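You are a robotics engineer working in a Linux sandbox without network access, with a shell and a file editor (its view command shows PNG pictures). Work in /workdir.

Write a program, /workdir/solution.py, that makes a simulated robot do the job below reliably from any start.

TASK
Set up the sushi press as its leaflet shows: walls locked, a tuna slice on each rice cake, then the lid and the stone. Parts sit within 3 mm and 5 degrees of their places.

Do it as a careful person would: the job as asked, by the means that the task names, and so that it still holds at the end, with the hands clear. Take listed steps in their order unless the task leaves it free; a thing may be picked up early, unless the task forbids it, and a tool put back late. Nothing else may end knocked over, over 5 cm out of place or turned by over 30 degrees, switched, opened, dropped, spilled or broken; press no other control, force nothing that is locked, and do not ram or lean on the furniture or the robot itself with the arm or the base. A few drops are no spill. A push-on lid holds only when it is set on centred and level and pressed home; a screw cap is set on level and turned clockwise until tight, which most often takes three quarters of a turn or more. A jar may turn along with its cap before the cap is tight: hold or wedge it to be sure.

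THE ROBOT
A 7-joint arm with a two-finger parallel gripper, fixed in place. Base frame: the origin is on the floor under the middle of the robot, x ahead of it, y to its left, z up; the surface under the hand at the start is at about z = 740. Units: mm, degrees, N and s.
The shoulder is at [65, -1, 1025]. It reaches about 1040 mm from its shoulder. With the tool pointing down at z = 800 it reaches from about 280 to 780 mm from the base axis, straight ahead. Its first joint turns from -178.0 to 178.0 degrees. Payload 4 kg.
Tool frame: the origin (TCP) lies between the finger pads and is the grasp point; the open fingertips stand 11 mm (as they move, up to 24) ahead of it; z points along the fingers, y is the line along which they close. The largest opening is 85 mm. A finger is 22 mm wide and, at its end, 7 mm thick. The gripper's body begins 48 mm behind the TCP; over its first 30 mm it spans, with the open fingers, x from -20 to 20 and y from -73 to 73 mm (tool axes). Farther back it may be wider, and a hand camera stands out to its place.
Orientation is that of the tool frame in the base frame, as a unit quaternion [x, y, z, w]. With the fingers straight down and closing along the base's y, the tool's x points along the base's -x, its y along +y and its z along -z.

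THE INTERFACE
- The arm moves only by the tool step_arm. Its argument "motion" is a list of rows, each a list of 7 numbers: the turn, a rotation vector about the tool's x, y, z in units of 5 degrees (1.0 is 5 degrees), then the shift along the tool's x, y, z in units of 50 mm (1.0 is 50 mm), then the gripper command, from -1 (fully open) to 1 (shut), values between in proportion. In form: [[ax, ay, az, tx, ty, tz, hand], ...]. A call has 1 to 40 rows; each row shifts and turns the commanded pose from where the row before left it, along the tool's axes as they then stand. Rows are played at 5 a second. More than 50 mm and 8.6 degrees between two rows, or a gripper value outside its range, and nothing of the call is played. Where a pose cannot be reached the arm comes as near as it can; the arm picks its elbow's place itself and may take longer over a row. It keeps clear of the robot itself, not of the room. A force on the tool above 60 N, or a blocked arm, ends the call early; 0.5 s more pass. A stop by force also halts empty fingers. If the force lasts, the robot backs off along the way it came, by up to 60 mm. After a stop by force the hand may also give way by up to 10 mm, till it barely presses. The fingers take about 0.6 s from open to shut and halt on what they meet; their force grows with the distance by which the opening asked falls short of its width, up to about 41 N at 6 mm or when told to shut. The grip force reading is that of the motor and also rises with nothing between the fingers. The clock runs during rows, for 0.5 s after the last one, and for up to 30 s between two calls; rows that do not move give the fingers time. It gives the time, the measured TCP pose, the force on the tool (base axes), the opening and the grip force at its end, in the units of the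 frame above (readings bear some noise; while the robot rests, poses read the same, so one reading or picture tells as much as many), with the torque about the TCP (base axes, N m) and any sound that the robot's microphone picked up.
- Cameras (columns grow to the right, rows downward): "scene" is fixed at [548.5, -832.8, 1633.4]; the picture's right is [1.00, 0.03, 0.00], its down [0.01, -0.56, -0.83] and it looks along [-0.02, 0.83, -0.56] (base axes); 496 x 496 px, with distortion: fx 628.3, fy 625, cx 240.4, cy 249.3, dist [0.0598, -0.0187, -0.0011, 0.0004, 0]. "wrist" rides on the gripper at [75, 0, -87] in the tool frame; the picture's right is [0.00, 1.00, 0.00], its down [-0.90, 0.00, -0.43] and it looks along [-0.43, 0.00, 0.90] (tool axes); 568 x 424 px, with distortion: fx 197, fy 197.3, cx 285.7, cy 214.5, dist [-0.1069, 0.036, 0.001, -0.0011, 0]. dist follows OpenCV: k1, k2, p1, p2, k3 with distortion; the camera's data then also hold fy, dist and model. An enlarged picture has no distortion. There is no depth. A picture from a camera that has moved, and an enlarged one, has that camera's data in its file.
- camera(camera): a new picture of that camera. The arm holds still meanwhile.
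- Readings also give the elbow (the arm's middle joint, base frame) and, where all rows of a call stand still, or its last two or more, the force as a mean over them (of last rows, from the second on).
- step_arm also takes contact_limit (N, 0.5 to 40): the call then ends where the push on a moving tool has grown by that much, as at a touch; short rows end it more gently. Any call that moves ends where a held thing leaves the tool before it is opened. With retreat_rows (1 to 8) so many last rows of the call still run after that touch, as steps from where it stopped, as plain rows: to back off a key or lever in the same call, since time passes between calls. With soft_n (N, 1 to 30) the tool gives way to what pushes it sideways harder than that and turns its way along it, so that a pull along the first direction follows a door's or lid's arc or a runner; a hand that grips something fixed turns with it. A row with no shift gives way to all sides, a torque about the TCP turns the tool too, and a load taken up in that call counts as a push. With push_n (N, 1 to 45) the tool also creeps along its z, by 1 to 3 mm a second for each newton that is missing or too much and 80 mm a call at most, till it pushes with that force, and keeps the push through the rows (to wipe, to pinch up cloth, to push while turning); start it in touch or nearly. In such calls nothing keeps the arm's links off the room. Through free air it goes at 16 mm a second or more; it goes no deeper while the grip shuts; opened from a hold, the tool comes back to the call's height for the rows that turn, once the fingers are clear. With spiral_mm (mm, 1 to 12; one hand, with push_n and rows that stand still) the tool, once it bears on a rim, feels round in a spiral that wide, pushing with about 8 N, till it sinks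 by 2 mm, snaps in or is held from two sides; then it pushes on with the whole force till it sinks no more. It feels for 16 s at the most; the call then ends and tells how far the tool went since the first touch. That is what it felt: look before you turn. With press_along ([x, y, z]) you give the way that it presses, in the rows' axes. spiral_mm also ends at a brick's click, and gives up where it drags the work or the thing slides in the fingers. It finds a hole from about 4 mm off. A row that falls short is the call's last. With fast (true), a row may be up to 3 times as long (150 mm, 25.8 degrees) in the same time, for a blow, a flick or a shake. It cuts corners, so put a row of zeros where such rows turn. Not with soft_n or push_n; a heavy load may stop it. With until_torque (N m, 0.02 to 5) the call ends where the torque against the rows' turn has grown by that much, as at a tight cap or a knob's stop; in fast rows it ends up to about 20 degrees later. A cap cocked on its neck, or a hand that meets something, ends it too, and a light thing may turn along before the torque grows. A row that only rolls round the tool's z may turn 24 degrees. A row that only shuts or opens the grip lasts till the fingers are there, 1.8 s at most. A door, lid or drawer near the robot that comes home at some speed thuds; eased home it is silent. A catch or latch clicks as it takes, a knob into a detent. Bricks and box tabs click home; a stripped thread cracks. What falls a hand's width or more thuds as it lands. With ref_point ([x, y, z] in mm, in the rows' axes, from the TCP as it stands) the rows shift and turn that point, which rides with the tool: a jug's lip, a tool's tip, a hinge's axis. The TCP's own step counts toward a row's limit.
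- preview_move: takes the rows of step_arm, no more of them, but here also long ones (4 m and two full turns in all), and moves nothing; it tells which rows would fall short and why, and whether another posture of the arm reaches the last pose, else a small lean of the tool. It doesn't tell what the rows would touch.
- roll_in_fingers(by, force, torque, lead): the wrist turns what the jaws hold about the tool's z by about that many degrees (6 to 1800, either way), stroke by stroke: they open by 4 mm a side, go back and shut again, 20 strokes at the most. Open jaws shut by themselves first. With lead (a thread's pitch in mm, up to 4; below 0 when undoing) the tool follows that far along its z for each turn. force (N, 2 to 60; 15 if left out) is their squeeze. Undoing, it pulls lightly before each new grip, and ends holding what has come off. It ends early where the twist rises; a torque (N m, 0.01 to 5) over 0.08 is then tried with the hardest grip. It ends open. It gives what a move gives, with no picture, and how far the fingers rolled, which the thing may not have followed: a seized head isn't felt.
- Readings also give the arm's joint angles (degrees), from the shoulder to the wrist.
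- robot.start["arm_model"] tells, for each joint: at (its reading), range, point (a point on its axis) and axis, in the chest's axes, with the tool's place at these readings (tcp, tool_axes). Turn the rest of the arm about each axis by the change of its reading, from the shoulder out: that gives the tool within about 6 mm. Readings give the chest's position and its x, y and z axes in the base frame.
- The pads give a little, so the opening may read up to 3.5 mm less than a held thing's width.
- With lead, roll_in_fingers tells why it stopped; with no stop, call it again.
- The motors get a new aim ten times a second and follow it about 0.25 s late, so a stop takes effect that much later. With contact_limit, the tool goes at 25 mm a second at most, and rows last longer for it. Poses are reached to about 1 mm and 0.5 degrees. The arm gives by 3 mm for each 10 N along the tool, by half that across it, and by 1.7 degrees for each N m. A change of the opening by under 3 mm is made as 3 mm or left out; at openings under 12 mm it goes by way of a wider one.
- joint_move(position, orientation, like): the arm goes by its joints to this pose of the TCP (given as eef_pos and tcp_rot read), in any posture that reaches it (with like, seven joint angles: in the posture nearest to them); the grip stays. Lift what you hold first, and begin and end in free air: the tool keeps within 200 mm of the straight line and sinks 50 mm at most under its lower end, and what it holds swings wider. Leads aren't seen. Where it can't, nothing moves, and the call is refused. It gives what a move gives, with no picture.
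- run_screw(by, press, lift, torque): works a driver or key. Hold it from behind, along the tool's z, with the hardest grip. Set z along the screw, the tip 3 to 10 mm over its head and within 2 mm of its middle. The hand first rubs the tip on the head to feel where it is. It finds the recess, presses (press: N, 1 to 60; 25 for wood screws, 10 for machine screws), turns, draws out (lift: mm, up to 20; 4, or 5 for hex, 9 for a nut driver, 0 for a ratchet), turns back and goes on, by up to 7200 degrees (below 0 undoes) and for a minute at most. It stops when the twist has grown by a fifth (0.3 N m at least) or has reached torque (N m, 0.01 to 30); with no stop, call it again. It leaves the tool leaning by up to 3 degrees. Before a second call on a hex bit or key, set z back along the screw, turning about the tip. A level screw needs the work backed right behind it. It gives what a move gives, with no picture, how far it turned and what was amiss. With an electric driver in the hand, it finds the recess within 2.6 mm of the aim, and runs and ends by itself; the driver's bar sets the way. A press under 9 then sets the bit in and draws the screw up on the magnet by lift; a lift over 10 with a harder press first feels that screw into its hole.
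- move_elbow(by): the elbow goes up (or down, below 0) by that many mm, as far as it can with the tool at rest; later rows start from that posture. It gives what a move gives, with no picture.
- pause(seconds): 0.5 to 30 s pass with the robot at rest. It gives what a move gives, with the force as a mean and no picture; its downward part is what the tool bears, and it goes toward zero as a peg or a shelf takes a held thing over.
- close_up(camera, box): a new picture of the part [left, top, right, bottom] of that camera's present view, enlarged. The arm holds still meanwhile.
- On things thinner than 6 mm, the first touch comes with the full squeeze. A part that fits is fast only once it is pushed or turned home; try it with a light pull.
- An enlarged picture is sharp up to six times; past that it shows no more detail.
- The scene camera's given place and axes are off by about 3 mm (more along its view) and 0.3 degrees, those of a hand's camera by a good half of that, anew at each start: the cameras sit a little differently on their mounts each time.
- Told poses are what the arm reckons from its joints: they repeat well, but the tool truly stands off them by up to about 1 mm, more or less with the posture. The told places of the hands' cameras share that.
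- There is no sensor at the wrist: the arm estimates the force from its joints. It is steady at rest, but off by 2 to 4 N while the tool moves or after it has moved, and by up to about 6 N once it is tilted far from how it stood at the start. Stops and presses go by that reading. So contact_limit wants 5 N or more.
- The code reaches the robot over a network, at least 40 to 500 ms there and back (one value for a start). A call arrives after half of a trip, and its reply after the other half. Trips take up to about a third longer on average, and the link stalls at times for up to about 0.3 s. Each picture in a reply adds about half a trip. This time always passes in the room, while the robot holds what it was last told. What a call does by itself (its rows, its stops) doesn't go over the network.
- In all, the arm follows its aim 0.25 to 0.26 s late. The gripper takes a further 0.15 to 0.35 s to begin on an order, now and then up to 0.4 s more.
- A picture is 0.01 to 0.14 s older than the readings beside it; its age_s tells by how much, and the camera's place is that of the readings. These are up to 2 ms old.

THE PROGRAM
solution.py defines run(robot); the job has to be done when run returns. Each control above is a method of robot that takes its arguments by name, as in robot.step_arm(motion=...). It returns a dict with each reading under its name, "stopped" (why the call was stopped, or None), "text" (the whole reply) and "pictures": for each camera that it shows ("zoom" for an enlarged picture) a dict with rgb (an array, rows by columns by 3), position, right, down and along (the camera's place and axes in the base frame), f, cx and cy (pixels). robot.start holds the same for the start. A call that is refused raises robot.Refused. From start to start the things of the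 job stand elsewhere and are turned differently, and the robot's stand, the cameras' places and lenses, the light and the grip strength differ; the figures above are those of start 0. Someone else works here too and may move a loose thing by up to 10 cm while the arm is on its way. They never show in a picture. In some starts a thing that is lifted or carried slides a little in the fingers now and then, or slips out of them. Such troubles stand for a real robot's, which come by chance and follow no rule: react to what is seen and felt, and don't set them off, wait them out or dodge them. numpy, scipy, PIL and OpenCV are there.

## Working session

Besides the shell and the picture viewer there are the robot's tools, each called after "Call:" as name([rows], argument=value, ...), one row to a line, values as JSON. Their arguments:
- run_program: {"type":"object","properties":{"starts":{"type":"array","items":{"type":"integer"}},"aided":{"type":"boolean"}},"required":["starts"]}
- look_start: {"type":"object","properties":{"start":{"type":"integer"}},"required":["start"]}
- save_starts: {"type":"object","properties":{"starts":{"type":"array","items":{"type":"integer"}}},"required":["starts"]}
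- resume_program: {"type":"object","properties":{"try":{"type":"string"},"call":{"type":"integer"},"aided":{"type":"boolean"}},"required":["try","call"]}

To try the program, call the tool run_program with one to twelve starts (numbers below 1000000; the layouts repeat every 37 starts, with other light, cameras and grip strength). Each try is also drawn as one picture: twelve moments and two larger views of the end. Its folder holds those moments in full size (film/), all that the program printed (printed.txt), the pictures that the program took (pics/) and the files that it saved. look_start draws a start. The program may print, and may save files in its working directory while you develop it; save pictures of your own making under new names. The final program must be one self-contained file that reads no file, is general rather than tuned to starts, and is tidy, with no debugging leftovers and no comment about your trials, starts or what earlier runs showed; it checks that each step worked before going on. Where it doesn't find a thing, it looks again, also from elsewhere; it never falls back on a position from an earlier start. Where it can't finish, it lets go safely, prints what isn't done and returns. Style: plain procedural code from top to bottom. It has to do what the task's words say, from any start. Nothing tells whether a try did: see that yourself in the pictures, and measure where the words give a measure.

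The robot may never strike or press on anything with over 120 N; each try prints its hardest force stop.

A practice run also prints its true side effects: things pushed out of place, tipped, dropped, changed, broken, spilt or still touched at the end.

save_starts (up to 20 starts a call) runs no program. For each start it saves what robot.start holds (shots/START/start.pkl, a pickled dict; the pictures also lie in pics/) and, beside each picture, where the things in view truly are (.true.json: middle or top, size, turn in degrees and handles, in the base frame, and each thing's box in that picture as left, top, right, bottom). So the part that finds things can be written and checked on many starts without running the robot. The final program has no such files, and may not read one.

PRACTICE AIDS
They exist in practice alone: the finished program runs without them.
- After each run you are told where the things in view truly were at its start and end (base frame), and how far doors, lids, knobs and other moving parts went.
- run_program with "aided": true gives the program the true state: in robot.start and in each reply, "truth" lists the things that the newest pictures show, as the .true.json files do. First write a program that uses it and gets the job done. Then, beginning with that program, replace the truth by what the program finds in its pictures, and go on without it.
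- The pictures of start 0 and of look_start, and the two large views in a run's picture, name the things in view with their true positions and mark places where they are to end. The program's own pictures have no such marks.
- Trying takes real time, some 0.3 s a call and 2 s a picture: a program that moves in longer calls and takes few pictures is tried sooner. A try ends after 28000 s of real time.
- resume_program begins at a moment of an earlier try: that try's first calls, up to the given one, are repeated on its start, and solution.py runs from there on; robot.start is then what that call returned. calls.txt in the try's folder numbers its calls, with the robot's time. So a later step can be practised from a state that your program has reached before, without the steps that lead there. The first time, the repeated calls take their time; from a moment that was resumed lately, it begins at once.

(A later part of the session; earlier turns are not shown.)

```bash
cd /workdir && cat src/d_find.py src/e_arm.py
```

```text
# ---------------------------------------------------------------- finding things

CELL, LAYER = 2.5, 4.0  # spacing of the grid in which the evidence is gathered
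COLOURS = ("wood", "grey", "rice", "tuna", "table")
SEEN = 0.58  # the support from which a part counts as being there
RESTS = {"+z": np.eye(3), "-z": turn(EX, 180), "+y": turn(EX, 90), "+x": turn(EY, -90),
         "-x": turn(EY, 90)}  # a part's axes, by the side that is up
LIES = {"base": ["+z"], "long wall": ["+z", "-z", "+y"], "short wall": ["+z", "-z", "+y", "+x"],
        "lid": ["+z", "-z", "+y"], "stone": ["+z", "+x"], "rice cake": ["+z", "+x"],
        "tuna slice": ["+z"]}


def clear_of_hand(view):
    """A picture that is 1 where neither the hand nor the picture's rim is in the way."""
    rows, columns = view["rgb"].shape[:2]
    clear = np.zeros((rows, columns), np.float32)
    clear[4:-4, 4:-4] = 1
    if view["tool"] is not None:
        for low, high in hand_boxes(view["width"]):
            corners = apply(view["tool"], list(itertools.product(*zip(low - 2, high + 2))))
            pixels, local = project(view, corners)
            if local[:, 2].min() > 10:
                cv2.fillConvexPoly(clear, cv2.convexHull(pixels.astype(np.int32)), 0)
    return clear


def gather(views, centre, radius, top):
    """Edges and colours that the views show on level planes over a square of the table."""
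    size, heights = int(2 * radius / CELL), np.arange(TABLE, top + LAYER, LAYER)
    corner = np.r_[centre[:2] - radius, TABLE]
    sums = np.zeros((len(heights), size, size, 3 + len(COLOURS)), np.float32)
    for view in views:
        back = inverse(camera_of(view))
        lens = np.array([[view["f"], 0, view["centre"][0]], [0, view["f"], view["centre"][1]],
                         [0, 0, 1]]) @ back[:3]
        blur = 0.4 * CELL * view["f"] / (camera_of(view)[2, 3] - TABLE)
        smooth = cv2.GaussianBlur(view["rgb"], (0, 0), blur)
        tones = np.dstack([log_colour(smooth) * np.float32([1.5, 1.5, 1]), clear_of_hand(view)])
        colours = np.dstack([colour_match(view, smooth, name, True) for name in COLOURS])
        for layer, z in zip(sums, heights):
            plane = lens @ [[CELL, 0, corner[0]], [0, CELL, corner[1]], [0, 0, z], [0, 0, 1]]
            flags = cv2.INTER_LINEAR | cv2.WARP_INVERSE_MAP
            flat = cv2.warpPerspective(tones, plane, (size, size), flags=flags)
            depth = plane[2, 0] * np.arange(size) + plane[2, 1] * np.arange(size)[:, None]
            seen = (cv2.erode(flat[..., 3], None) > 0.99) & (depth + plane[2, 2] > 0)
            dx, dy = (cv2.Sobel(flat, -1, k, 1 - k)[seen][:, :3] / 4 for k in (1, 0))
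            energy = (dx ** 2 + dy ** 2).sum(1) + 0.12 ** 2
            layer[seen] += np.c_[np.ones(len(dx)), (dy ** 2 - dx ** 2).sum(1) / energy,
                                 -2 * (dx * dy).sum(1) / energy,
                                 cv2.warpPerspective(colours, plane, (size, size), flags=flags)[seen]]
    count = sums[..., 0] + 0.3
    maps = {name: sums[..., 3 + k] / count for k, name in enumerate(COLOURS)}
    return dict(maps, edges=(sums[..., 1] + 1j * sums[..., 2]) / count, corner=corner)


def cells_of(grid, points):
    """Flat indices of the grid's cells at these points."""
    index = np.rint((points - grid["corner"]) / [CELL, CELL, LAYER]).astype(int)
    return np.ravel_multi_index(np.moveaxis(index, -1, 0)[::-1], grid["edges"].shape, mode="clip")


def template(kind, rest):
    """What shows from above of a part that lies this way: edge points, their ways, face points."""
    edges, faces = SHAPES[kind]["edges"] @ rest.T, SHAPES[kind]["faces"] @ rest.T
    edges, faces = edges[edges[:, 2:, 2].max(1) > 0.5], faces[faces[:, 1, 2] > 0.5, 0]
    above = SHAPES[kind]["boxes"], pose(axes=rest), EZ * 1e4
    edges = edges[~shaded(*above, edges[:, 0] + 0.4 * (edges[:, 2] + edges[:, 3]))]
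    faces = faces[~shaded(*above, faces + 0.4 * EZ)]
    edges, faces = edges[::1 + len(edges) // 140], faces[::1 + len(faces) // 50]
    return edges[:, 0], edges[:, 1, 0] + 1j * edges[:, 1, 1], faces


def likeness(grid, colour, edge_cells, ways, face_cells):
    edges = (grid["edges"].ravel().take(edge_cells, mode="clip") * np.conj(ways ** 2)).real.mean(-1)
    return edges * grid[colour].ravel().take(face_cells, mode="clip").mean(-1)


def guesses(grid, kind, rest, feet, count):
    """The best level poses for a part that lies this way, with its foot at one of these heights."""
    colour, (edges, ways, faces) = SHAPES[kind]["colour"], template(kind, rest)
    half = abs(rest) @ SHAPES[kind]["half"]
    spots = np.mgrid[:grid["edges"].shape[1]:2, :grid["edges"].shape[1]:2, :1].reshape(3, -1).T
    middle = faces[np.hypot(*faces[:, :2].T).argmin(), 2] * EZ
    found = []
    for foot in feet:
        places = grid["corner"] + CELL * spots + EZ * (foot - TABLE + half[2])
        places = places[grid[colour].ravel()[cells_of(grid, places + middle)] > 0.3]
        if not len(places):
            continue
        origin = np.r_[grid["corner"][:2] + CELL * 60, places[0, 2]]
        starts = (cells_of(grid, places) - cells_of(grid, origin))[:, None]
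        for yaw in np.arange(0, 360 if abs(rest[2, 2]) < 0.5 else 180, 300 / half[:2].max()):
            place = pose(origin, turn(EZ, yaw))
            scores = likeness(grid, colour, starts + cells_of(grid, apply(place, edges)),
                              ways * np.exp(1j * np.radians(yaw)),
                              starts + cells_of(grid, apply(place, faces)))
            found += [(scores[k], pose(places[k], turn(EZ, yaw))) for k in np.argsort(-scores)[:25]]
    best = []
    for _, place in sorted(found, key=lambda guess: -guess[0]):
        if len(best) < count and all(np.linalg.norm(place[:2, 3] - other[:2, 3]) > 18
                                     or abs(place[:3, 0] @ other[:3, 0]) < 0.9 for other in best):
            best.append(place)
    return best


def polished(grid, kind, rest, place):
    """A guess, improved by trying poses around it, tilted ones too. Gives score and pose."""
    edges, ways, faces = template(kind, rest)
    random, width = np.random.default_rng(0), np.array([6.0, 6, 3, 4, 4, 3])
    for _ in range(7):
        changes = random.normal(0, width, (200, 6))
        axes = Rotation.from_rotvec(np.radians(changes[:, :3])).as_matrix() @ place[:3, :3]
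        cells = [cells_of(grid, points @ axes.transpose(0, 2, 1) + place[:3, 3]
                          + changes[:, None, 3:]) for points in (edges, faces)]
        scores = likeness(grid, SHAPES[kind]["colour"], cells[0],
                          ways * (axes[:, 0, :1] + 1j * axes[:, 1, :1]), cells[1])
        best = np.argsort(-scores)[:16]
        place, width = nudged(place, changes[best].mean(0)), 0.4 * width + 0.6 * changes[best].std(0)
    return scores[best].mean(), place @ pose(axes=rest)


def support(part, views, others):
    """How well the views bear a part out, from 0 to 1: by its outline and by its colour."""
    model = SHAPES[part["kind"]]
    hits, tries, colour = np.zeros(3), np.zeros(3), []
    for view in views:
        points, along, weight, index = edges_in(view, part, others)
        if len(points) < 4:
            continue
        gap, strength, _, local = match_edges(view, points, along, model["colour"], 3)
        slack = 0.8 + 0.7 * local[:, 2] / view["f"]
        ways = model["edges"][index, 1]
        hits += (weight * ramp(strength, 0.01, 0.04) * ramp(abs(gap), 1.6 * slack, slack)) @ ways
        tries += weight @ ways
        normals = model["faces"][:, 1] @ part["pose"][:3, :3].T
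        points = apply(part["pose"], model["faces"][:, 0]) + 0.4 * normals
        points = points[(normals[:, 2] > 0.5) & in_sight(view, part, others, points)]
        if len(points):
            rgb = sample(view["rgb"], project(view, points)[0][None])[0]
            colour += list(colour_match(view, rgb, model["colour"]))
    share = np.sqrt(tries)
    outline = share @ (hits / (tries + 1)) / max(share.sum(), 1)
    return outline * ramp(np.sum(colour) / (len(colour) + 1), 0.1, 0.7)


def overlap(part, other):
    """Whether two parts would take up the same room."""
    for a, b in ((part, other), (other, part)):
        points = apply(inverse(b["pose"]) @ a["pose"], SHAPES[a["kind"]]["faces"][:, 0]
                       - 4 * SHAPES[a["kind"]]["faces"][:, 1])
        if within(SHAPES[b["kind"]]["boxes"], points).mean() > 0.04:
            return True
    return False


def search(views, grid, wanted, known, feet):
    """The parts of the wanted kinds (one entry for each) that the views show beside the known."""
    found = []
    for kind in sorted(set(wanted)):
        count = wanted.count(kind)
        poses = [polished(grid, kind, RESTS[side], place) for side in LIES[kind]
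                 for place in guesses(grid, kind, RESTS[side], feet, 6 + 3 * count)]
        tried = []
        for score, place in sorted(poses, key=lambda guess: -guess[0]):
            part = {"kind": kind, "pose": place}
            if len(tried) >= 6 + 4 * count or any(overlap(part, other) for other in known) or any(
                    np.abs(abs(inverse(place) @ other) - np.eye(4))[:3, 3].max() < 5
                    and place[2, :3] @ other[2, :3] > 0.99 for other in tried):
                continue
            tried.append(place)
            fit(part, views, known, (5, 3, 2, 1.5))
            found.append(dict(part, support=support(part, views, known), score=score))
    chosen, wanted = [], list(wanted)
    for part in sorted(found, key=lambda part: -part["support"] - 0.03 * part["pose"][2, 2]):
        if (part["support"] > SEEN and part["kind"] in wanted
                and not any(overlap(part, other) for other in known + chosen)):
            chosen.append(part)
            wanted.remove(part["kind"])
    return chosen

# ---------------------------------------------------------------- the arm

SHOULDER = np.array([60.0, 0.0, 1025.0])
UPPER_ARM, FOREARM, HAND = 420.8, 314.4, 309.5
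STRETCH = 729.0  # the farthest that the wrist is asked to go from the shoulder
DOWN = np.diag([1.0, -1.0, -1.0])  # fingers down, the camera on the far side
ARM = {}  # the robot, its last readings and the opening asked of it


class Setback(Exception):
    """A step went wrong in a way that calls for a new look and another try."""


class GiveUp(Exception):
    """The job can't be finished."""


def tool_pose(readings=None):
    readings = readings or ARM["readings"]
    return pose(readings["eef_pos"], Rotation.from_quat(readings["tcp_rot"]).as_matrix())


def wrist_of(tool):
    return tool[:3, 3] - HAND * tool[:3, 2] - SHOULDER


def reachable(tool):
    """Whether the arm takes this pose, elbow up, with some room left in every joint."""
    wrist = wrist_of(tool)
    span = np.linalg.norm(wrist)
    if not 270 < span <= STRETCH + 0.5 or np.hypot(*wrist[:2]) < 190:
        return False
    dip = np.arccos((FOREARM ** 2 + span ** 2 - UPPER_ARM ** 2) / (2 * FOREARM * span))
    pitch = np.degrees(np.arccos(wrist[2] / span) + dip)
    hand = (turn(EZ, heading(wrist)) @ turn(EY, pitch)).T @ tool[:3, :3] @ turn(EZ, 180)
    bend = np.degrees(np.arccos(np.clip(hand[2, 2], -1, 1)))
    roll = heading([hand[0, 0] + hand[1, 1], hand[1, 0] - hand[0, 1]])
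    swivel = heading(hand[:, 2])
    if abs(swivel) > 110:
        swivel = wrapped(swivel + 180)
    return bend < 110 and abs(wrapped(roll - swivel)) < 160


def leaned(tool):
    """The pose, leaned outward about its TCP as far as the arm's length asks for."""
    side = turn(EZ, heading(tool[:3, 3] - SHOULDER)) @ EY
    for _ in range(240):
        if np.linalg.norm(wrist_of(tool)) <= STRETCH:
            break
        tool = nudged(tool, np.r_[-0.25 * side, 0, 0, 0])
    return tool


def to_polar(tool):
    """Bearing, range and height of a pose, its lean (two angles) and its twist."""
    offset = tool[:3, 3] - SHOULDER
    axes = turn(EZ, -heading(offset)) @ tool[:3, :3]
    lean = unit(np.cross(-EZ, axes[:, 2])) * np.arccos(np.clip(-axes[2, 2], -1, 1))
    twist = heading(Rotation.from_rotvec(-lean).apply(axes[:, 0]))
    return np.r_[heading(offset), np.hypot(*offset[:2]), tool[2, 3], np.degrees(lean[:2]), twist]


def from_polar(polar):
    bearing = turn(EZ, polar[0])
    lean = Rotation.from_rotvec(np.radians([polar[3], polar[4], 0])).as_matrix()
    return pose(bearing @ [polar[1], 0, polar[2]] + SHOULDER * [1, 1, 0],
                bearing @ lean @ turn(EZ, polar[5]) @ DOWN)


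def straight(start, end, step, turn_step=5):
    """Poses along the straight way, at most a step apart."""
    change = np.r_[turn_between(start, end), end[:3, 3] - start[:3, 3]]
    count = 1 + int(max(np.linalg.norm(change[3:]) / step, np.linalg.norm(change[:3]) / turn_step))
    return [nudged(start, change * (k + 1) / count) for k in range(count)]


def arc(start, end):
    """Poses that sweep round the robot, start and end gently, and don't wind up the wrist."""
    a, b = to_polar(start), to_polar(end)
    knots = [from_polar(a + (b - a) * t) for t in np.linspace(0, 1, 5)]
    count = 1 + int(sum(max(np.linalg.norm(q[:3, 3] - p[:3, 3]) / 33,
                            np.linalg.norm(turn_between(p, q)) / 6)
                        for p, q in zip(knots, knots[1:])))
    times = np.arange(count + 1) / count
    return [from_polar(a + (b - a) * t) for t in times - np.sin(2 * np.pi * times) / 22]


def play(path, **options):
    """Sends the tool along these poses. Gives why it was stopped, or None."""
    rows, last = [], tool_pose()
    for goal in path:
        for here in straight(last, leaned(goal), 49, 8.4):
            step = inverse(last) @ here
            rows.append(np.r_[turn_between(np.eye(4), step) / 5, step[:3, 3] / 50,
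                              1 - ARM["opening"] / 42.5].tolist())
            last = here
    for first in range(0, len(rows), 40):
        ARM["readings"] = ARM["robot"].step_arm(motion=rows[first:first + 40], **options)
        if ARM["readings"]["stopped"]:
            return ARM["readings"]["stopped"]
    return None


def follow(path):
    """Moves through free air."""
    stopped = play(path)
    if stopped:
        raise Setback(stopped)


def settle(goal, within_mm=0.35):
    """Goes straight to a pose nearby and works off what is left."""
    for _ in range(4):
        here = tool_pose()
        if (np.linalg.norm(here[:3, 3] - goal[:3, 3]) < within_mm
                and np.linalg.norm(turn_between(here, leaned(goal))) < 0.7 * within_mm):
            return
        follow(straight(here, goal, 15))
    if np.linalg.norm(tool_pose()[:3, 3] - goal[:3, 3]) > 3:
        raise Setback("the arm doesn't get to its pose")


def feel_to(goal, force):
    """Goes straight to a pose or to a touch. Gives how far short of the pose it ended."""
    way = unit(goal[:3, 3] - tool_pose()[:3, 3])
    stopped = play(straight(tool_pose(), goal, 5), contact_limit=force)
    if stopped and "left the tool" in stopped:
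        raise Setback(stopped)
    return (goal[:3, 3] - tool_pose()[:3, 3]) @ way


def set_opening(width):
    """Drives the fingers to an opening. Gives the opening and the grip force that result."""
    ARM["opening"] = float(np.clip(width, 0, 85))
    ARM["readings"] = ARM["robot"].step_arm(motion=[[0] * 6 + [1 - ARM["opening"] / 42.5]])
    return ARM["readings"]["gripper_width"], ARM["readings"]["finger_force"]


def snap(points=None):
    """An enlarged picture of these points, or of all that lies ahead of the fingers."""
    first, tool = ARM["robot"].start, tool_pose()
    picture = first["pictures"]["wrist"]
    size = np.array(picture["rgb"].shape[1::-1])
    low, high = size * [0.19, 0], size * [0.81, 0.63]
    if points is not None:
        camera = inverse(tool_pose(first)) @ told_camera(picture)
        local = apply(inverse(tool @ camera), points)
        rays = local[:, :2] / np.maximum(local[:, 2:], 30)
        rays *= 1 + picture["dist"][0] * np.minimum((rays ** 2).sum(1, keepdims=True), 0.8)
        pixels = picture["f"] * rays + [picture["cx"], picture["cy"]]
        low = np.clip(pixels.min(0) - 14, 0, size - 80)
        high = np.clip(pixels.max(0) + 14, low + 80, size)
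    reply = ARM["robot"].close_up(camera="wrist", box=[int(v) for v in (*low, *high)])
    return make_view(reply["pictures"]["zoom"], tool, ARM["readings"]["gripper_width"])
```

```bash
cd /workdir && cat src/f_plan.py
```

```text
# ---------------------------------------------------------------- choosing grips and ways

# The parts as last seen, the outline of the robot and of all places where parts were (extent,
# with its sides as the fence), and what the survey adds about the table.
WORK = {"parts": [], "base": None, "held": None, "extent": SHOULDER[None, :2]}
FOOD = ("rice cake", "tuna slice")
BOARD = 8.0  # the height allowed for whatever flat thing covers the table
# Where a part may be held: closing axis, middle and half sizes of the piece between the pads,
# and offsets along the part.
HOLDS = {
    "long wall": [(k, (0, 0, 0), (102, 6, 24), (0, -20, 20, -42, 42, -62, 62)) for k in (1, 2)],
    "short wall": [(k, (0, 0, 0), (50, 6, 24), (0, -14, 14, -28, 28)) for k in (1, 2)],
    "lid": [(0, (0, 0, 8), (8, 20, 9), (-48, 48)), (1, (0, 0, -9), (74, 25, 8), (0, -20, 20))],
    "stone": [(k, (0, 0, 0), (37, 23, 22.5), (0, -12, 12)) for k in (0, 1, 2)],
    "rice cake": [(k, (0, 0, 0), (23.5, 23.5, 10), (0,)) for k in (0, 1)],
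    "tuna slice": [(k, (0, 0, 0), (23, 23, 5.5), (0,)) for k in (0, 1)],
}


def all_but(part):
    """The known parts without this one, or without the one that it is a planned stand-in for."""
    return [other for other in WORK["parts"] if other is not part.get("of", part)]


def cloud(part):
    model = SHAPES[part["kind"]]
    return apply(part["pose"], np.vstack([model["edges"][:, 0], model["faces"][:, 0]]))


def corners(boxes):
    return np.vstack([list(itertools.product(*box.T)) for box in boxes])


def whole_hand(width):
    """The hand with its camera and the wrist behind it."""
    return np.vstack([hand_boxes(width), [[(38, -22, -112), (92, 22, -76)],
                                          [(-42, -42, -HAND - 40), (42, 42, -150)]]])


@functools.cache
def grips(kind):
    """The ways to hold a part: tool poses in the part's frame, widths, and how poor each is."""
    pad = np.array([(x, 0, -z) for x in spread(-11, 11, 3, 0) for z in spread(0, 24, 1, 0)])
    found = []
    for (axis, middle, half, offsets), angle in itertools.product(HOLDS[kind], range(48)):
        across, half = np.eye(3)[axis], np.array(half)
        along = turn(across, 7.5 * angle) @ np.eye(3)[axis - 1]
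        axes = np.array([np.cross(across, along), across, along]).T
        face = np.argmax(abs(along) / half)
        for offset, depth in itertools.product(offsets, (22, 16, 13, 10.5, 9, 7.5)):
            short = (half[face] - depth + 11 * abs(axes[face, 0])) / abs(along[face])
            tip = pose(middle + offset * EX - short * along, axes)
            sides = [apply(tip, pad + side * (half[axis] - 0.5) * EY) for side in (1, -1)]
            touched = [points[within(SHAPES[kind]["boxes"], points)] for points in sides]
            area = 3.1 * min(len(points) for points in touched)
            if area > 60:
                lever = np.linalg.norm(np.cross(np.vstack(touched).mean(0), across))
                cost = 300 / area + (lever / 40) ** 2 + 0.3 * depth * (kind in FOOD)
                found += [(tip @ pose(-fingertip(2 * half[axis]) * EZ, turn(EZ, roll)),
                           2 * half[axis], cost) for roll in (0, 180)]
    return [np.array(column) for column in zip(*found)]


def obstacles(part):
    """Points on all that a hand at this part may meet, the part itself included."""
    points = [cloud(other) for other in all_but(part)]
    foot = cloud(part)[:, 2].min()
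    level = TABLE + BOARD if foot < TABLE + 2.5 else min(foot, TABLE + BOARD)
    covered = WORK["covered"][np.hypot(*(WORK["covered"] - part["pose"][:2, 3]).T) < 170]
    points = np.vstack(points + [cloud(part), np.c_[covered, np.full(len(covered), level)]])
    return points[np.linalg.norm(points - part["pose"][:3, 3], axis=1) < 330]


def clearance(tool, width, opening, points):
    """The least gap between the points and a hand that opens from width to opening.

    The hand must also keep above the table, and near the room that the job's things take up.
    """
    boxes = whole_hand(opening)
    boxes[:4, 1, 2] += fingertip(width) - fingertip(opening)
    hand = apply(tool, corners(boxes))
    beyond = (hand[:, :2] @ WORK["fence"][:, :2].T + WORK["fence"][:, 2]).max(1)
    gap = min(hand[:, 2].min() - TABLE, (70 + 0.5 * (hand[:, 2] - TABLE) - beyond).min())
    local = apply(inverse(tool), points)
    local = local[(abs(local[:, :2]) < 105).all(1) & (local[:, 2] < 35)][:, None]
    gaps = np.maximum(boxes[:, 0] - local, local - boxes[:, 1]).max(-1)
    return min(gap, (gaps - 5 * (boxes[:, 1, 2] < -40)).min(initial=99))


def room_for_hand(tool, width, points, plays):
    """How far the fingers can open past the width here, and what that lack of room costs."""
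    for play_mm in plays:
        if width + play_mm <= 85 and clearance(tool, width, width + play_mm, points) > 0.9:
            return width + play_mm, 12 / play_mm
    tight = clearance(tool, width, width + plays[-1], points)
    return width + plays[-1], 8 - 2 * tight if tight > -1.5 else np.inf


def posture_cost(tool):
    if not reachable(leaned(tool)):
        return np.inf
    lean = np.linalg.norm(turn_between(tool, leaned(tool)))
    return (lean / 2.5) ** 2 + (to_polar(tool)[5] / 130) ** 4 if lean < 6 else np.inf


def best_move(part, goals, steepest):
    """The best grip that takes a part to one of the goals, where the tool tilts by steepest at most.

    Food is let go from as low as the fingers get above its place.
    """
    frames, widths, costs = grips(part["kind"])
    start = part["pose"] @ frames
    options = []
    for goal in goals:
        end = goal @ frames
        tilts = np.degrees(np.arccos(np.clip([-start[:, 2, 2], -end[:, 2, 2]], -1, 1)))
        over = [np.linalg.norm(tools[:, :3, 3] - HAND * tools[:, :3, 2] - SHOULDER, axis=1)
                - STRETCH for tools in (start, end)]
        total = costs + ((tilts / 22) ** 2 + (np.maximum(over, 0) / 20) ** 2).sum(0)
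        low = np.minimum(*[tools[:, 2, 3] + fingertip(widths) * tools[:, 2, 2]
                           - 11 * abs(tools[:, 2, 0]) for tools in (start, end)])
        usable = (tilts[0] < 62) & (tilts[1] < steepest) & (np.max(over, 0) < 32) & (low > TABLE)
        around = obstacles({"kind": part["kind"], "pose": goal, "of": part.get("of", part)})
        options += [(total[k], k, goal, around) for k in np.nonzero(usable)[0]]
    here, best, at_start = obstacles(part), {"cost": np.inf}, {}
    for cost, k, goal, there in sorted(options, key=lambda option: option[0])[:400]:
        if cost + 2 > best["cost"]:
            break
        if k not in at_start:
            cost_here = posture_cost(start[k])
            at_start[k] = cost_here, 0, 0
            if cost_here < np.inf:
                at_start[k] = cost_here, *room_for_hand(start[k], widths[k], here, (18, 12, 8, 5))
        cost += at_start[k][0] + at_start[k][2]
        if cost < best["cost"]:
            cost += posture_cost(goal @ frames[k])
        if cost < best["cost"]:
            lift = 0
            while part["kind"] in FOOD and lift < 45:
                gap = clearance(shifted(goal @ frames[k], lift * EZ), widths[k], widths[k] + 6,
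                                there[there[:, 2] > goal[2, 3] - 99])
                if gap > 1:
                    break
                lift += 1.2 - gap
            goal = shifted(goal, lift * EZ)
            release, lack = room_for_hand(goal @ frames[k], widths[k], there, (12, 6))
            if cost + lack + lift / 20 < best["cost"]:
                best = {"cost": cost + lack + lift / 20, "grip": frames[k], "width": widths[k],
                        "opening": at_start[k][1], "release": release, "goal": goal, "lift": lift}
    return best if best["cost"] < np.inf else None


def spare_places(part, rest):
    """Poses on the bare table for a part that is to lie this way, the roomiest first."""
    spots, room = WORK["bare"], WORK["room"].copy()
    for other in all_but(part):
        gaps = np.linalg.norm(spots[:, None] - cloud(other)[::6, :2], axis=-1)
        room = np.minimum(room, gaps.min(1))
    half = abs(rest) @ SHAPES[part["kind"]]["half"]
    beyond = (spots @ WORK["fence"][:, :2].T + WORK["fence"][:, 2]).max(1)
    worth = (np.minimum(room, 110) - 0.25 * abs(np.hypot(*(spots - SHOULDER[:2]).T) - 520)
             - 0.1 * np.hypot(*(spots - WORK["base"]["pose"][:2, 3]).T))
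    worth[(room < np.hypot(*half[:2]) + 10) | (beyond > 40)] = -np.inf
    for _ in range(4):
        spot = spots[worth.argmax()]
        if worth.max() > -np.inf:
            yield [pose([*spot, TABLE + half[2]], turn(EZ, yaw) @ rest) for yaw in range(0, 360, 30)]
        worth[np.hypot(*(spots - spot).T) < 70] = -np.inf


def plan(part, goals, stops):
    """The first move of a way to one of the goals, with so many stops on the table between.

    A part that lies wrongly is turned over a quarter at a time, by way of standing on its end.
    """
    if stops == 0:
        return best_move(part, goals, 32)
    up = part["pose"][2, :3]
    sides = ["+z"] if max(abs(up[0]), up[2]) > 0.7 else ["+x", "-x", "+z"]
    rests = [RESTS[side] for side in sides] + [RESTS["+y"] @ turn(EX, 90 - 90 * np.sign(up[1]))]
    for rest in rests[:len(sides) + (abs(up[1]) > 0.7)]:
        for places in spare_places(part, rest):
            moves = filter(None, (best_move(part, [place], 62) for place in places))
            ways = []
            for move in sorted(moves, key=lambda move: move["cost"])[:6]:
                ahead = plan({"kind": part["kind"], "pose": move["goal"], "of": part.get("of", part)},
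                             goals, stops - 1)
                if ahead:
                    ways.append(dict(move, cost=move["cost"] + ahead["cost"]))
                    if "of" in part:
                        break
            if ways:
                return min(ways, key=lambda way: way["cost"])
    return None


def travel(goal):
    """Goes up, across above all the parts, and down to the goal."""
    held, here = WORK["held"], tool_pose()
    points = corners(whole_hand(ARM["opening"]))
    if held:
        points = np.vstack([points, apply(inverse(held["grip"]), corners(SHAPES[held["kind"]]["boxes"]))])
    top = max([TABLE + 60] + [cloud(part)[:, 2].max() for part in WORK["parts"] if part is not held])
    across = [shifted(tool, EZ * max(0, top + 18 - apply(tool, points)[:, 2].min()))
              for tool in arc(here, goal)]
    up = straight(here, across[0], 22) if across[0][2, 3] > here[2, 3] + 1 else []
    down = straight(across[-1], goal, 22) if across[-1][2, 3] > goal[2, 3] + 1 else []
    follow(up + across[1:] + down)
```

```bash
cd /workdir && cat src/g_work.py
```

```text
# ---------------------------------------------------------------- looking

STEPS = [(kind, pose(place, turn(EZ, yaw))) for kind, yaw, places in [
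    ("long wall", 0, [(0, 32, 28), (0, -32, 28)]),
    ("short wall", 90, [(81, 0, 28), (-81, 0, 28)]),
    ("rice cake", 0, [(0, 0, 22), (49.7, 0, 22), (-49.7, 0, 22)]),
    ("tuna slice", 0, [(0, 0, 37.5), (49.7, 0, 37.5), (-49.7, 0, 37.5)]),
    ("lid", 0, [(0, 0, 60)]),
    ("stone", 0, [(0, 0, 81.5)])] for place in places]  # the leaflet's steps, in the base's frame


def look_from(centre, side, out, height, twist=0, points=None):
    """A picture from above a spot beside the centre and farther out than it."""
    bearing, distance = to_polar(pose(centre))[:2]
    travel(from_polar([bearing + np.degrees(side / max(distance, 350)),
                       np.clip(distance + out, 280, 690), height, 0, 0, twist]))
    return snap(points)


def loose_parts():
    return [part for part in WORK["parts"] if "step" not in part and part["kind"] != "base"
            and part is not WORK["held"]]


def levelled(place):
    """The pose with the axis that is nearest to the vertical turned right into it."""
    axis = place[:3, abs(place[2, :3]).argmax()]
    return nudged(place, np.r_[np.degrees(np.arcsin(np.cross(axis, EZ) * np.sign(axis[2]))), 0, 0, 0])


def on_table(base):
    """A copy of the base, set level and at the height that it must have."""
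    place = levelled(base["pose"])
    return dict(base, pose=shifted(place, (TABLE + 12 - place[2, 3]) * EZ))


def missing():
    wanted = ["base"] + [kind for kind, _ in STEPS]
    for part in WORK["parts"]:
        wanted.remove(part["kind"])
    return wanted


def take_stock(views, grid, feet):
    """Forgets the loose parts that aren't where they were, and searches for all that are missing."""
    for part in loose_parts():
        if sum(in_picture(view, project(view, part["pose"][:3, 3])[0], 40) for view in views) >= 2:
            trial, others = dict(part), all_but(part)
            fit(trial, views, others, (3, 2, 1.5), [3] * 6)
            if support(trial, views, others) < SEEN:
                WORK["parts"] = others
    WORK["parts"] += search(views, grid, missing(), WORK["parts"], feet)
    if WORK["parts"]:
        hull = ConvexHull(np.vstack([WORK["extent"]] + [cloud(part)[:, :2] for part in WORK["parts"]]))
        WORK.update(extent=hull.points[hull.vertices], fence=hull.equations)


def survey(centre, twist=0, span=370):
    """Looks over the table to both sides of a spot, finds parts, and maps where it is bare."""
    sides, distance = np.linspace(-span, span, 6), to_polar(pose(centre))[1]
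    views = [look_from(centre, side * distance / max(distance, 500), reach - distance, TABLE + 260,
                       twist) for reach, way in ((400, -1), (610, 1)) for side in sides[::way]]
    learn_tint(views)
    grid = gather(views, centre, span + 170, TABLE + 72)
    take_stock(views, grid, (TABLE + 1, TABLE + 7))
    bare = cv2.GaussianBlur(grid["table"][0], (0, 0), 0.8) > 0.45
    spots = grid["corner"][:2] + CELL * np.mgrid[:len(bare), :len(bare)][::-1].transpose(1, 2, 0)
    room = CELL * cv2.distanceTransform(bare.astype(np.uint8), cv2.DIST_L2, 3)[::4, ::4]
    WORK.update(covered=spots[::2, ::2][~bare[::2, ::2]], bare=spots[::4, ::4][room > 20],
                room=room[room > 20])
    return views


def look_near(centre):
    """Looks anew at all around a spot."""
    top = max(cloud(part)[:, 2].max() for part in WORK["parts"])
    views = [look_from(centre, side, out, max(TABLE + 230, top + 50))
             for side, out in ((-100, -110), (100, -110), (100, 20), (-100, 20))]
    grid = gather(views, centre, 240, TABLE + 120)
    base = WORK["base"]
    if np.linalg.norm(base["pose"][:3, 3] - centre) < 200 and not measure_press(views):
        for found in search(views, grid, ["base"], [], [TABLE]):
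            move_press(found["pose"] @ pose(axes=turn(EZ, 180 * (
                found["pose"][:3, 0] @ base["pose"][:3, 0] < 0))))
    take_stock(views, grid, TABLE + np.array([1, 7, 16, 24, 34, 44, 54, 64]))


def move_press(place):
    """Notes a new pose of the base, which takes along what has been put on it."""
    change = place @ inverse(WORK["base"]["pose"])
    for part in WORK["parts"]:
        if "step" in part or part is WORK["base"]:
            part["pose"] = change @ part["pose"]


def measure_press(views):
    """Fits the base to new views. Gives whether it is still about where it was."""
    base, others = on_table(WORK["base"]), all_but(WORK["base"])
    fit(base, views, others, (5, 3, 1.5, 1, 0.8), [0.1, 0.1, 3, 5, 5, 0.5])
    if support(base, views, others) < SEEN:
        return False
    move_press(base["pose"])
    return True


def find_things():
    """Surveys the table where the first pictures hint at the base. Gives the survey's views."""
    robot = ARM["robot"]
    pictures = robot.start["pictures"]
    for swing in (25, -50, -25, 0):
        hints = []
        for view in (make_view(pictures["scene"]),
                     make_view(pictures["wrist"], tool_pose(), ARM["readings"]["gripper_width"])):
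            learn_tint([view])
            hints += search([view], gather([view], SHOULDER + 300 * EX, 750, TABLE + 28),
                            ["base"], [], [TABLE])
        if hints:
            centre = max(hints, key=lambda hint: hint["support"] * hint["score"])["pose"][:3, 3]
            views = survey(centre)
            for base in [part for part in WORK["parts"] if part["kind"] == "base"]:
                WORK["base"] = base
                if np.linalg.norm(base["pose"][:3, 3] - centre) > 100 or missing():
                    views += survey(base["pose"][:3, 3], 30)
                return views
        travel(from_polar([to_polar(tool_pose())[0] + swing, 450, TABLE + 330, 0, 0, 0]))
        pictures = {name: robot.camera(camera=name)["pictures"][name] for name in ("scene", "wrist")}
    raise GiveUp("the base isn't to be seen")


def calibrate(earlier):
    """Finds how the hand's camera sits by looking at the base from all round."""
    base = WORK["base"]
    for _ in range(3):
        views = [look_from(base["pose"][:3, 3], 0, 0, TABLE + height, twist, cloud(base))
                 for height, twist in [(260, 0), (260, 110), (140, 110), (140, 0), (140, -110),
                                       (260, -110)]]
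        trial, others = on_table(base), all_but(base)
        fit(trial, views, others, (5, 4, 3, 2, 1.5, 1.2, 1, 1), [0.2, 0.2, 5, 9, 9, 0.1], True)
        if min(support(trial, [view], others) for view in views) > SEEN:
            base["pose"] = trial["pose"]
            for part in others:
                fit(part, earlier, WORK["parts"])
            return
        MOUNT[:] = 0
        look_near(base["pose"][:3, 3])
    raise GiveUp("the base can't be measured")


def inspect(part):
    """Measures a part from two sides. Gives whether it is there."""
    centre, axes = part["pose"][:3, 3], part["pose"][:3, :3]
    across = axes[:, 1] if abs(axes[2, 1]) < 0.7 else axes[:, 2]
    out, side = (turn(EZ, -heading(centre - SHOULDER)) @ unit(across * [1, 1, 0]))[:2] * 85
    if side * wrapped(heading(tool_pose()[:3, 3] - SHOULDER) - heading(centre - SHOULDER)) < 0:
        out, side = -out, -side
    height = max(TABLE + 190, cloud(part)[:, 2].max() + 70)
    views = [look_from(centre, way * side, way * out - 45, height, 0, cloud(part)) for way in (1, -1)]
    others, trials = all_but(part), []
    for flip, roll in itertools.product((0, 180) if "wood" in SHAPES[part["kind"]]["colour"] else (0,),
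                                        (None, 0, -6, 6)):
        place = part["pose"] @ pose(axes=turn(EX, flip + (roll or 0)))
        trial = {"kind": part["kind"], "pose": levelled(place) if roll is None else place}
        turns = 0.1 + 9 * abs(trial["pose"][2, :3]) if roll is None else [15] * 3
        fit(trial, views, others, (4, 3, 2, 1.2, 1), [*turns, 15, 15, 15])
        likely = 0.03 * (trial["pose"][2, 2] + (roll is None))
        trials.append((support(trial, views, others) + likely, trial["pose"]))
    score, part["pose"] = max(trials, key=lambda trial: trial[0])
    return score > SEEN


# ---------------------------------------------------------------- handling

SINKS = {"long wall": 8, "short wall": 48, "rice cake": 40, "tuna slice": 20, "lid": 9,
         "stone": 18}  # how deep each part goes in between others
SQUEEZE = {"rice cake": 5.5, "tuna slice": 2.0}  # how far the fingers go into soft food


def close_on(part, width):
    """Grips a part: wood and stone firmly, food with a few newtons."""
    if part["kind"] not in FOOD:
        if abs(set_opening(0)[0] + 1 - width) > 3.2:
            raise Setback("the fingers didn't close on the " + part["kind"])
        return
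    for more in (0, 1, 2):
        if set_opening(width - SQUEEZE[part["kind"]] - more)[1] > 1.5:
            return
        set_opening(width + 4)
    raise Setback("the fingers didn't close on the " + part["kind"])


def pick(part, move):
    """Takes hold of a part, after a last look from just above it."""
    back = pose(-45 * EZ)
    ARM["opening"] = move["opening"]
    travel(part["pose"] @ move["grip"] @ back)
    view = snap(cloud(part))
    level = abs(part["pose"][2, :3])
    fit(part, [view], WORK["parts"], (3, 2, 1.2, 1), [*(0.3 + 3 * level), *(4 - 3.5 * level)])
    if support(part, [view], WORK["parts"]) < SEEN:
        raise Setback("the " + part["kind"] + " isn't where it was")
    tool = part["pose"] @ move["grip"]
    settle(tool @ back, 0.7)
    if feel_to(tool, 6) > 2.5:
        follow(straight(tool_pose(), tool @ back, 15))
        raise Setback("the fingers met something beside the " + part["kind"])
    close_on(part, move["width"])
    missed = inverse(tool) @ tool_pose()
    part["grip"] = move["grip"] @ pose(missed[:3, 3] * [1, 0, 1])
    WORK["held"] = part
    follow(straight(tool_pose(), shifted(tool_pose(), 16 * EZ), 8))


def measure_grip(view):
    """Fits the held part to a view, as it may have slid. Gives whether it is borne out."""
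    part, others, trials = WORK["held"], all_but(WORK["held"]), []
    closing = abs(part["grip"][:3, 1])
    for swing, slide in itertools.product((0, -8, 8, -18, 18), (0, 6)):
        slid = pose(slide * EZ, turn(EY, swing)) @ inverse(part["grip"])
        trial = {"kind": part["kind"], "pose": view["tool"] @ slid}
        fit(trial, [view], others, (4, 2.5, 1.5, 1, 0.8), [*(0.5 + 3 * closing), *(3 - 2.5 * closing)])
        trials.append((support(trial, [view], others) - 0.03 * bool(swing or slide), trial["pose"]))
        if trials[-1][0] > 0.85:
            break
    score, part["pose"] = max(trials, key=lambda trial: trial[0])
    part["grip"] = inverse(part["pose"]) @ view["tool"]
    return score > SEEN


def let_go(opening):
    set_opening(opening)
    WORK["held"] = None
    follow(straight(tool_pose(), tool_pose() @ pose(-50 * EZ), 13))


def put(move, in_press):
    """Takes the held part to the move's goal, aiming by a picture from just above it."""
    part, base = WORK["held"], WORK["base"]
    kind, local = part["kind"], inverse(base["pose"]) @ move["goal"]
    entry = max(0, SINKS[kind] - move["lift"]) if in_press else 0
    rise = (entry + 15) * EZ
    for attempt in range(4):
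        goal = base["pose"] @ local if in_press else move["goal"]
        above = shifted(goal, rise) @ part["grip"]
        if np.linalg.norm(above[:2, 3] - tool_pose()[:2, 3]) > 8:
            travel(above)
        settle(above, 1.5)
        part["pose"] = tool_pose() @ inverse(part["grip"])
        view = snap(np.vstack([cloud(part), cloud(base)]) if in_press else cloud(part))
        if not measure_grip(view):
            raise Setback("the " + kind + " doesn't show in the fingers")
        if in_press and not measure_press([view]):
            look_near(base["pose"][:3, 3])
            continue
        goal = base["pose"] @ local if in_press else move["goal"]
        tool = goal @ part["grip"]
        change = inverse(above) @ shifted(tool, rise)
        if np.linalg.norm(change[:3, 3]) > 4 or np.linalg.norm(turn_between(above, tool)) > 2.5:
            continue
        settle(shifted(tool, (entry + 3) * EZ))
        if kind in FOOD or (in_press and "wall" not in kind):
            short = feel_to(shifted(tool, 0.8 * EZ), 6)
        else:
            short = feel_to(shifted(tool, -3 * EZ), 7) - 3
        if short < 2:
            part["pose"] = shifted(goal, -move["lift"] * EZ)
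            let_go(move["release"])
            return
    raise Setback("the " + kind + " doesn't go into its place")


def set_aside():
    """Lays the held part on the bare table as it hangs, or lets go if it has been lost."""
    part = WORK["held"]
    if ARM["readings"]["gripper_width"] > 5 and ARM["readings"]["finger_force"] > 1:
        axes = (tool_pose() @ inverse(part["grip"]))[:3, :3]
        for places in itertools.islice(spare_places(part, axes), 1):
            tool = pose(places[0][:3, 3], axes) @ part["grip"]
            travel(shifted(tool, 25 * EZ))
            feel_to(shifted(tool, (1 if part["kind"] in FOOD else -5) * EZ), 6)
    part["pose"] = tool_pose() @ inverse(part["grip"])
    let_go(ARM["readings"]["gripper_width"] + 14)


def error_of(part, step):
    """How far a part is from its place in the press, in mm and in degrees."""
    goals = places_for(step)
    return (np.linalg.norm(part["pose"][:3, 3] - goals[0][:3, 3]),
            min(np.linalg.norm(turn_between(part["pose"], goal)) for goal in goals))


def places_for(step):
    kind, place = STEPS[step]
    return [WORK["base"]["pose"] @ place @ pose(axes=turn(EZ, yaw))
            for yaw in range(0, 360, 90 if kind in FOOD else 180)]


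def sits_right(part, step):
    """Looks whether a part has come to its place in the press."""
    views = []
    for shift in (0, 1):
        if shift:
            views.append(look_from(part["pose"][:3, 3], 0, -40, TABLE + 200, 0, cloud(WORK["base"])))
        else:
            views.append(snap(np.vstack([cloud(WORK["base"]), cloud(part)])))
        if measure_press(views):
            fit(part, views, WORK["parts"], (3, 2, 1.2, 1), [2, 2, 4, 4, 4, 2])
            shift, angle = error_of(part, step)
            if support(part, views, WORK["parts"]) > SEEN and shift < 2.5 and angle < 4:
                return True
    return False


def next_part(step):
    """The loose part for this step that is nearest to its place; searches if none is known."""
    for twist, span in ((0, 370), (50, 480), (-50, 480), (None, None)):
        loose = [part for part in loose_parts() if part["kind"] == STEPS[step][0]]
        if loose:
            return min(loose, key=lambda part: error_of(part, step)[0] - 200 * part["pose"][2, 2])
        if span:
            survey(WORK["base"]["pose"][:3, 3], twist, span)
    raise GiveUp("no loose " + STEPS[step][0] + " is to be seen")


def do_step(step):
    """Brings a part to its place in the press, by as many moves and tries as that takes."""
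    for _ in range(12):
        part = next_part(step)
        try:
            if not inspect(part):
                raise Setback("the " + part["kind"] + " isn't where it was")
            for stops in range(4):
                move = plan(part, places_for(step), stops)
                if move:
                    break
            else:
                raise Setback("there is no way to take the " + part["kind"])
            pick(part, move)
            put(move, stops == 0)
            if stops == 0:
                if not sits_right(part, step):
                    raise Setback("the " + part["kind"] + " doesn't sit right")
                part["step"] = step
                return
        except Setback as reason:
            print("Trying again:", reason)
            if WORK["held"]:
                set_aside()
            WORK["parts"] = all_but(part)
            look_near(part["pose"][:3, 3])
    raise GiveUp("the " + STEPS[step][0] + " can't be brought to its place")


def run(robot):
    ARM.update(robot=robot, readings=robot.start, opening=85.0)
    done = 0
    try:
        calibrate(find_things())
        for step in range(len(STEPS)):
            do_step(step)
            done += 1
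    except (GiveUp, Setback, robot.Refused) as reason:
        print("Stopped:", reason)
        print("Not done:", ", ".join(kind for kind, _ in STEPS[done:]))
    if WORK["held"]:
        set_aside()
    here = to_polar(tool_pose())
    travel(from_polar([here[0], 420, TABLE + 260, 0, 0, 0]))
```

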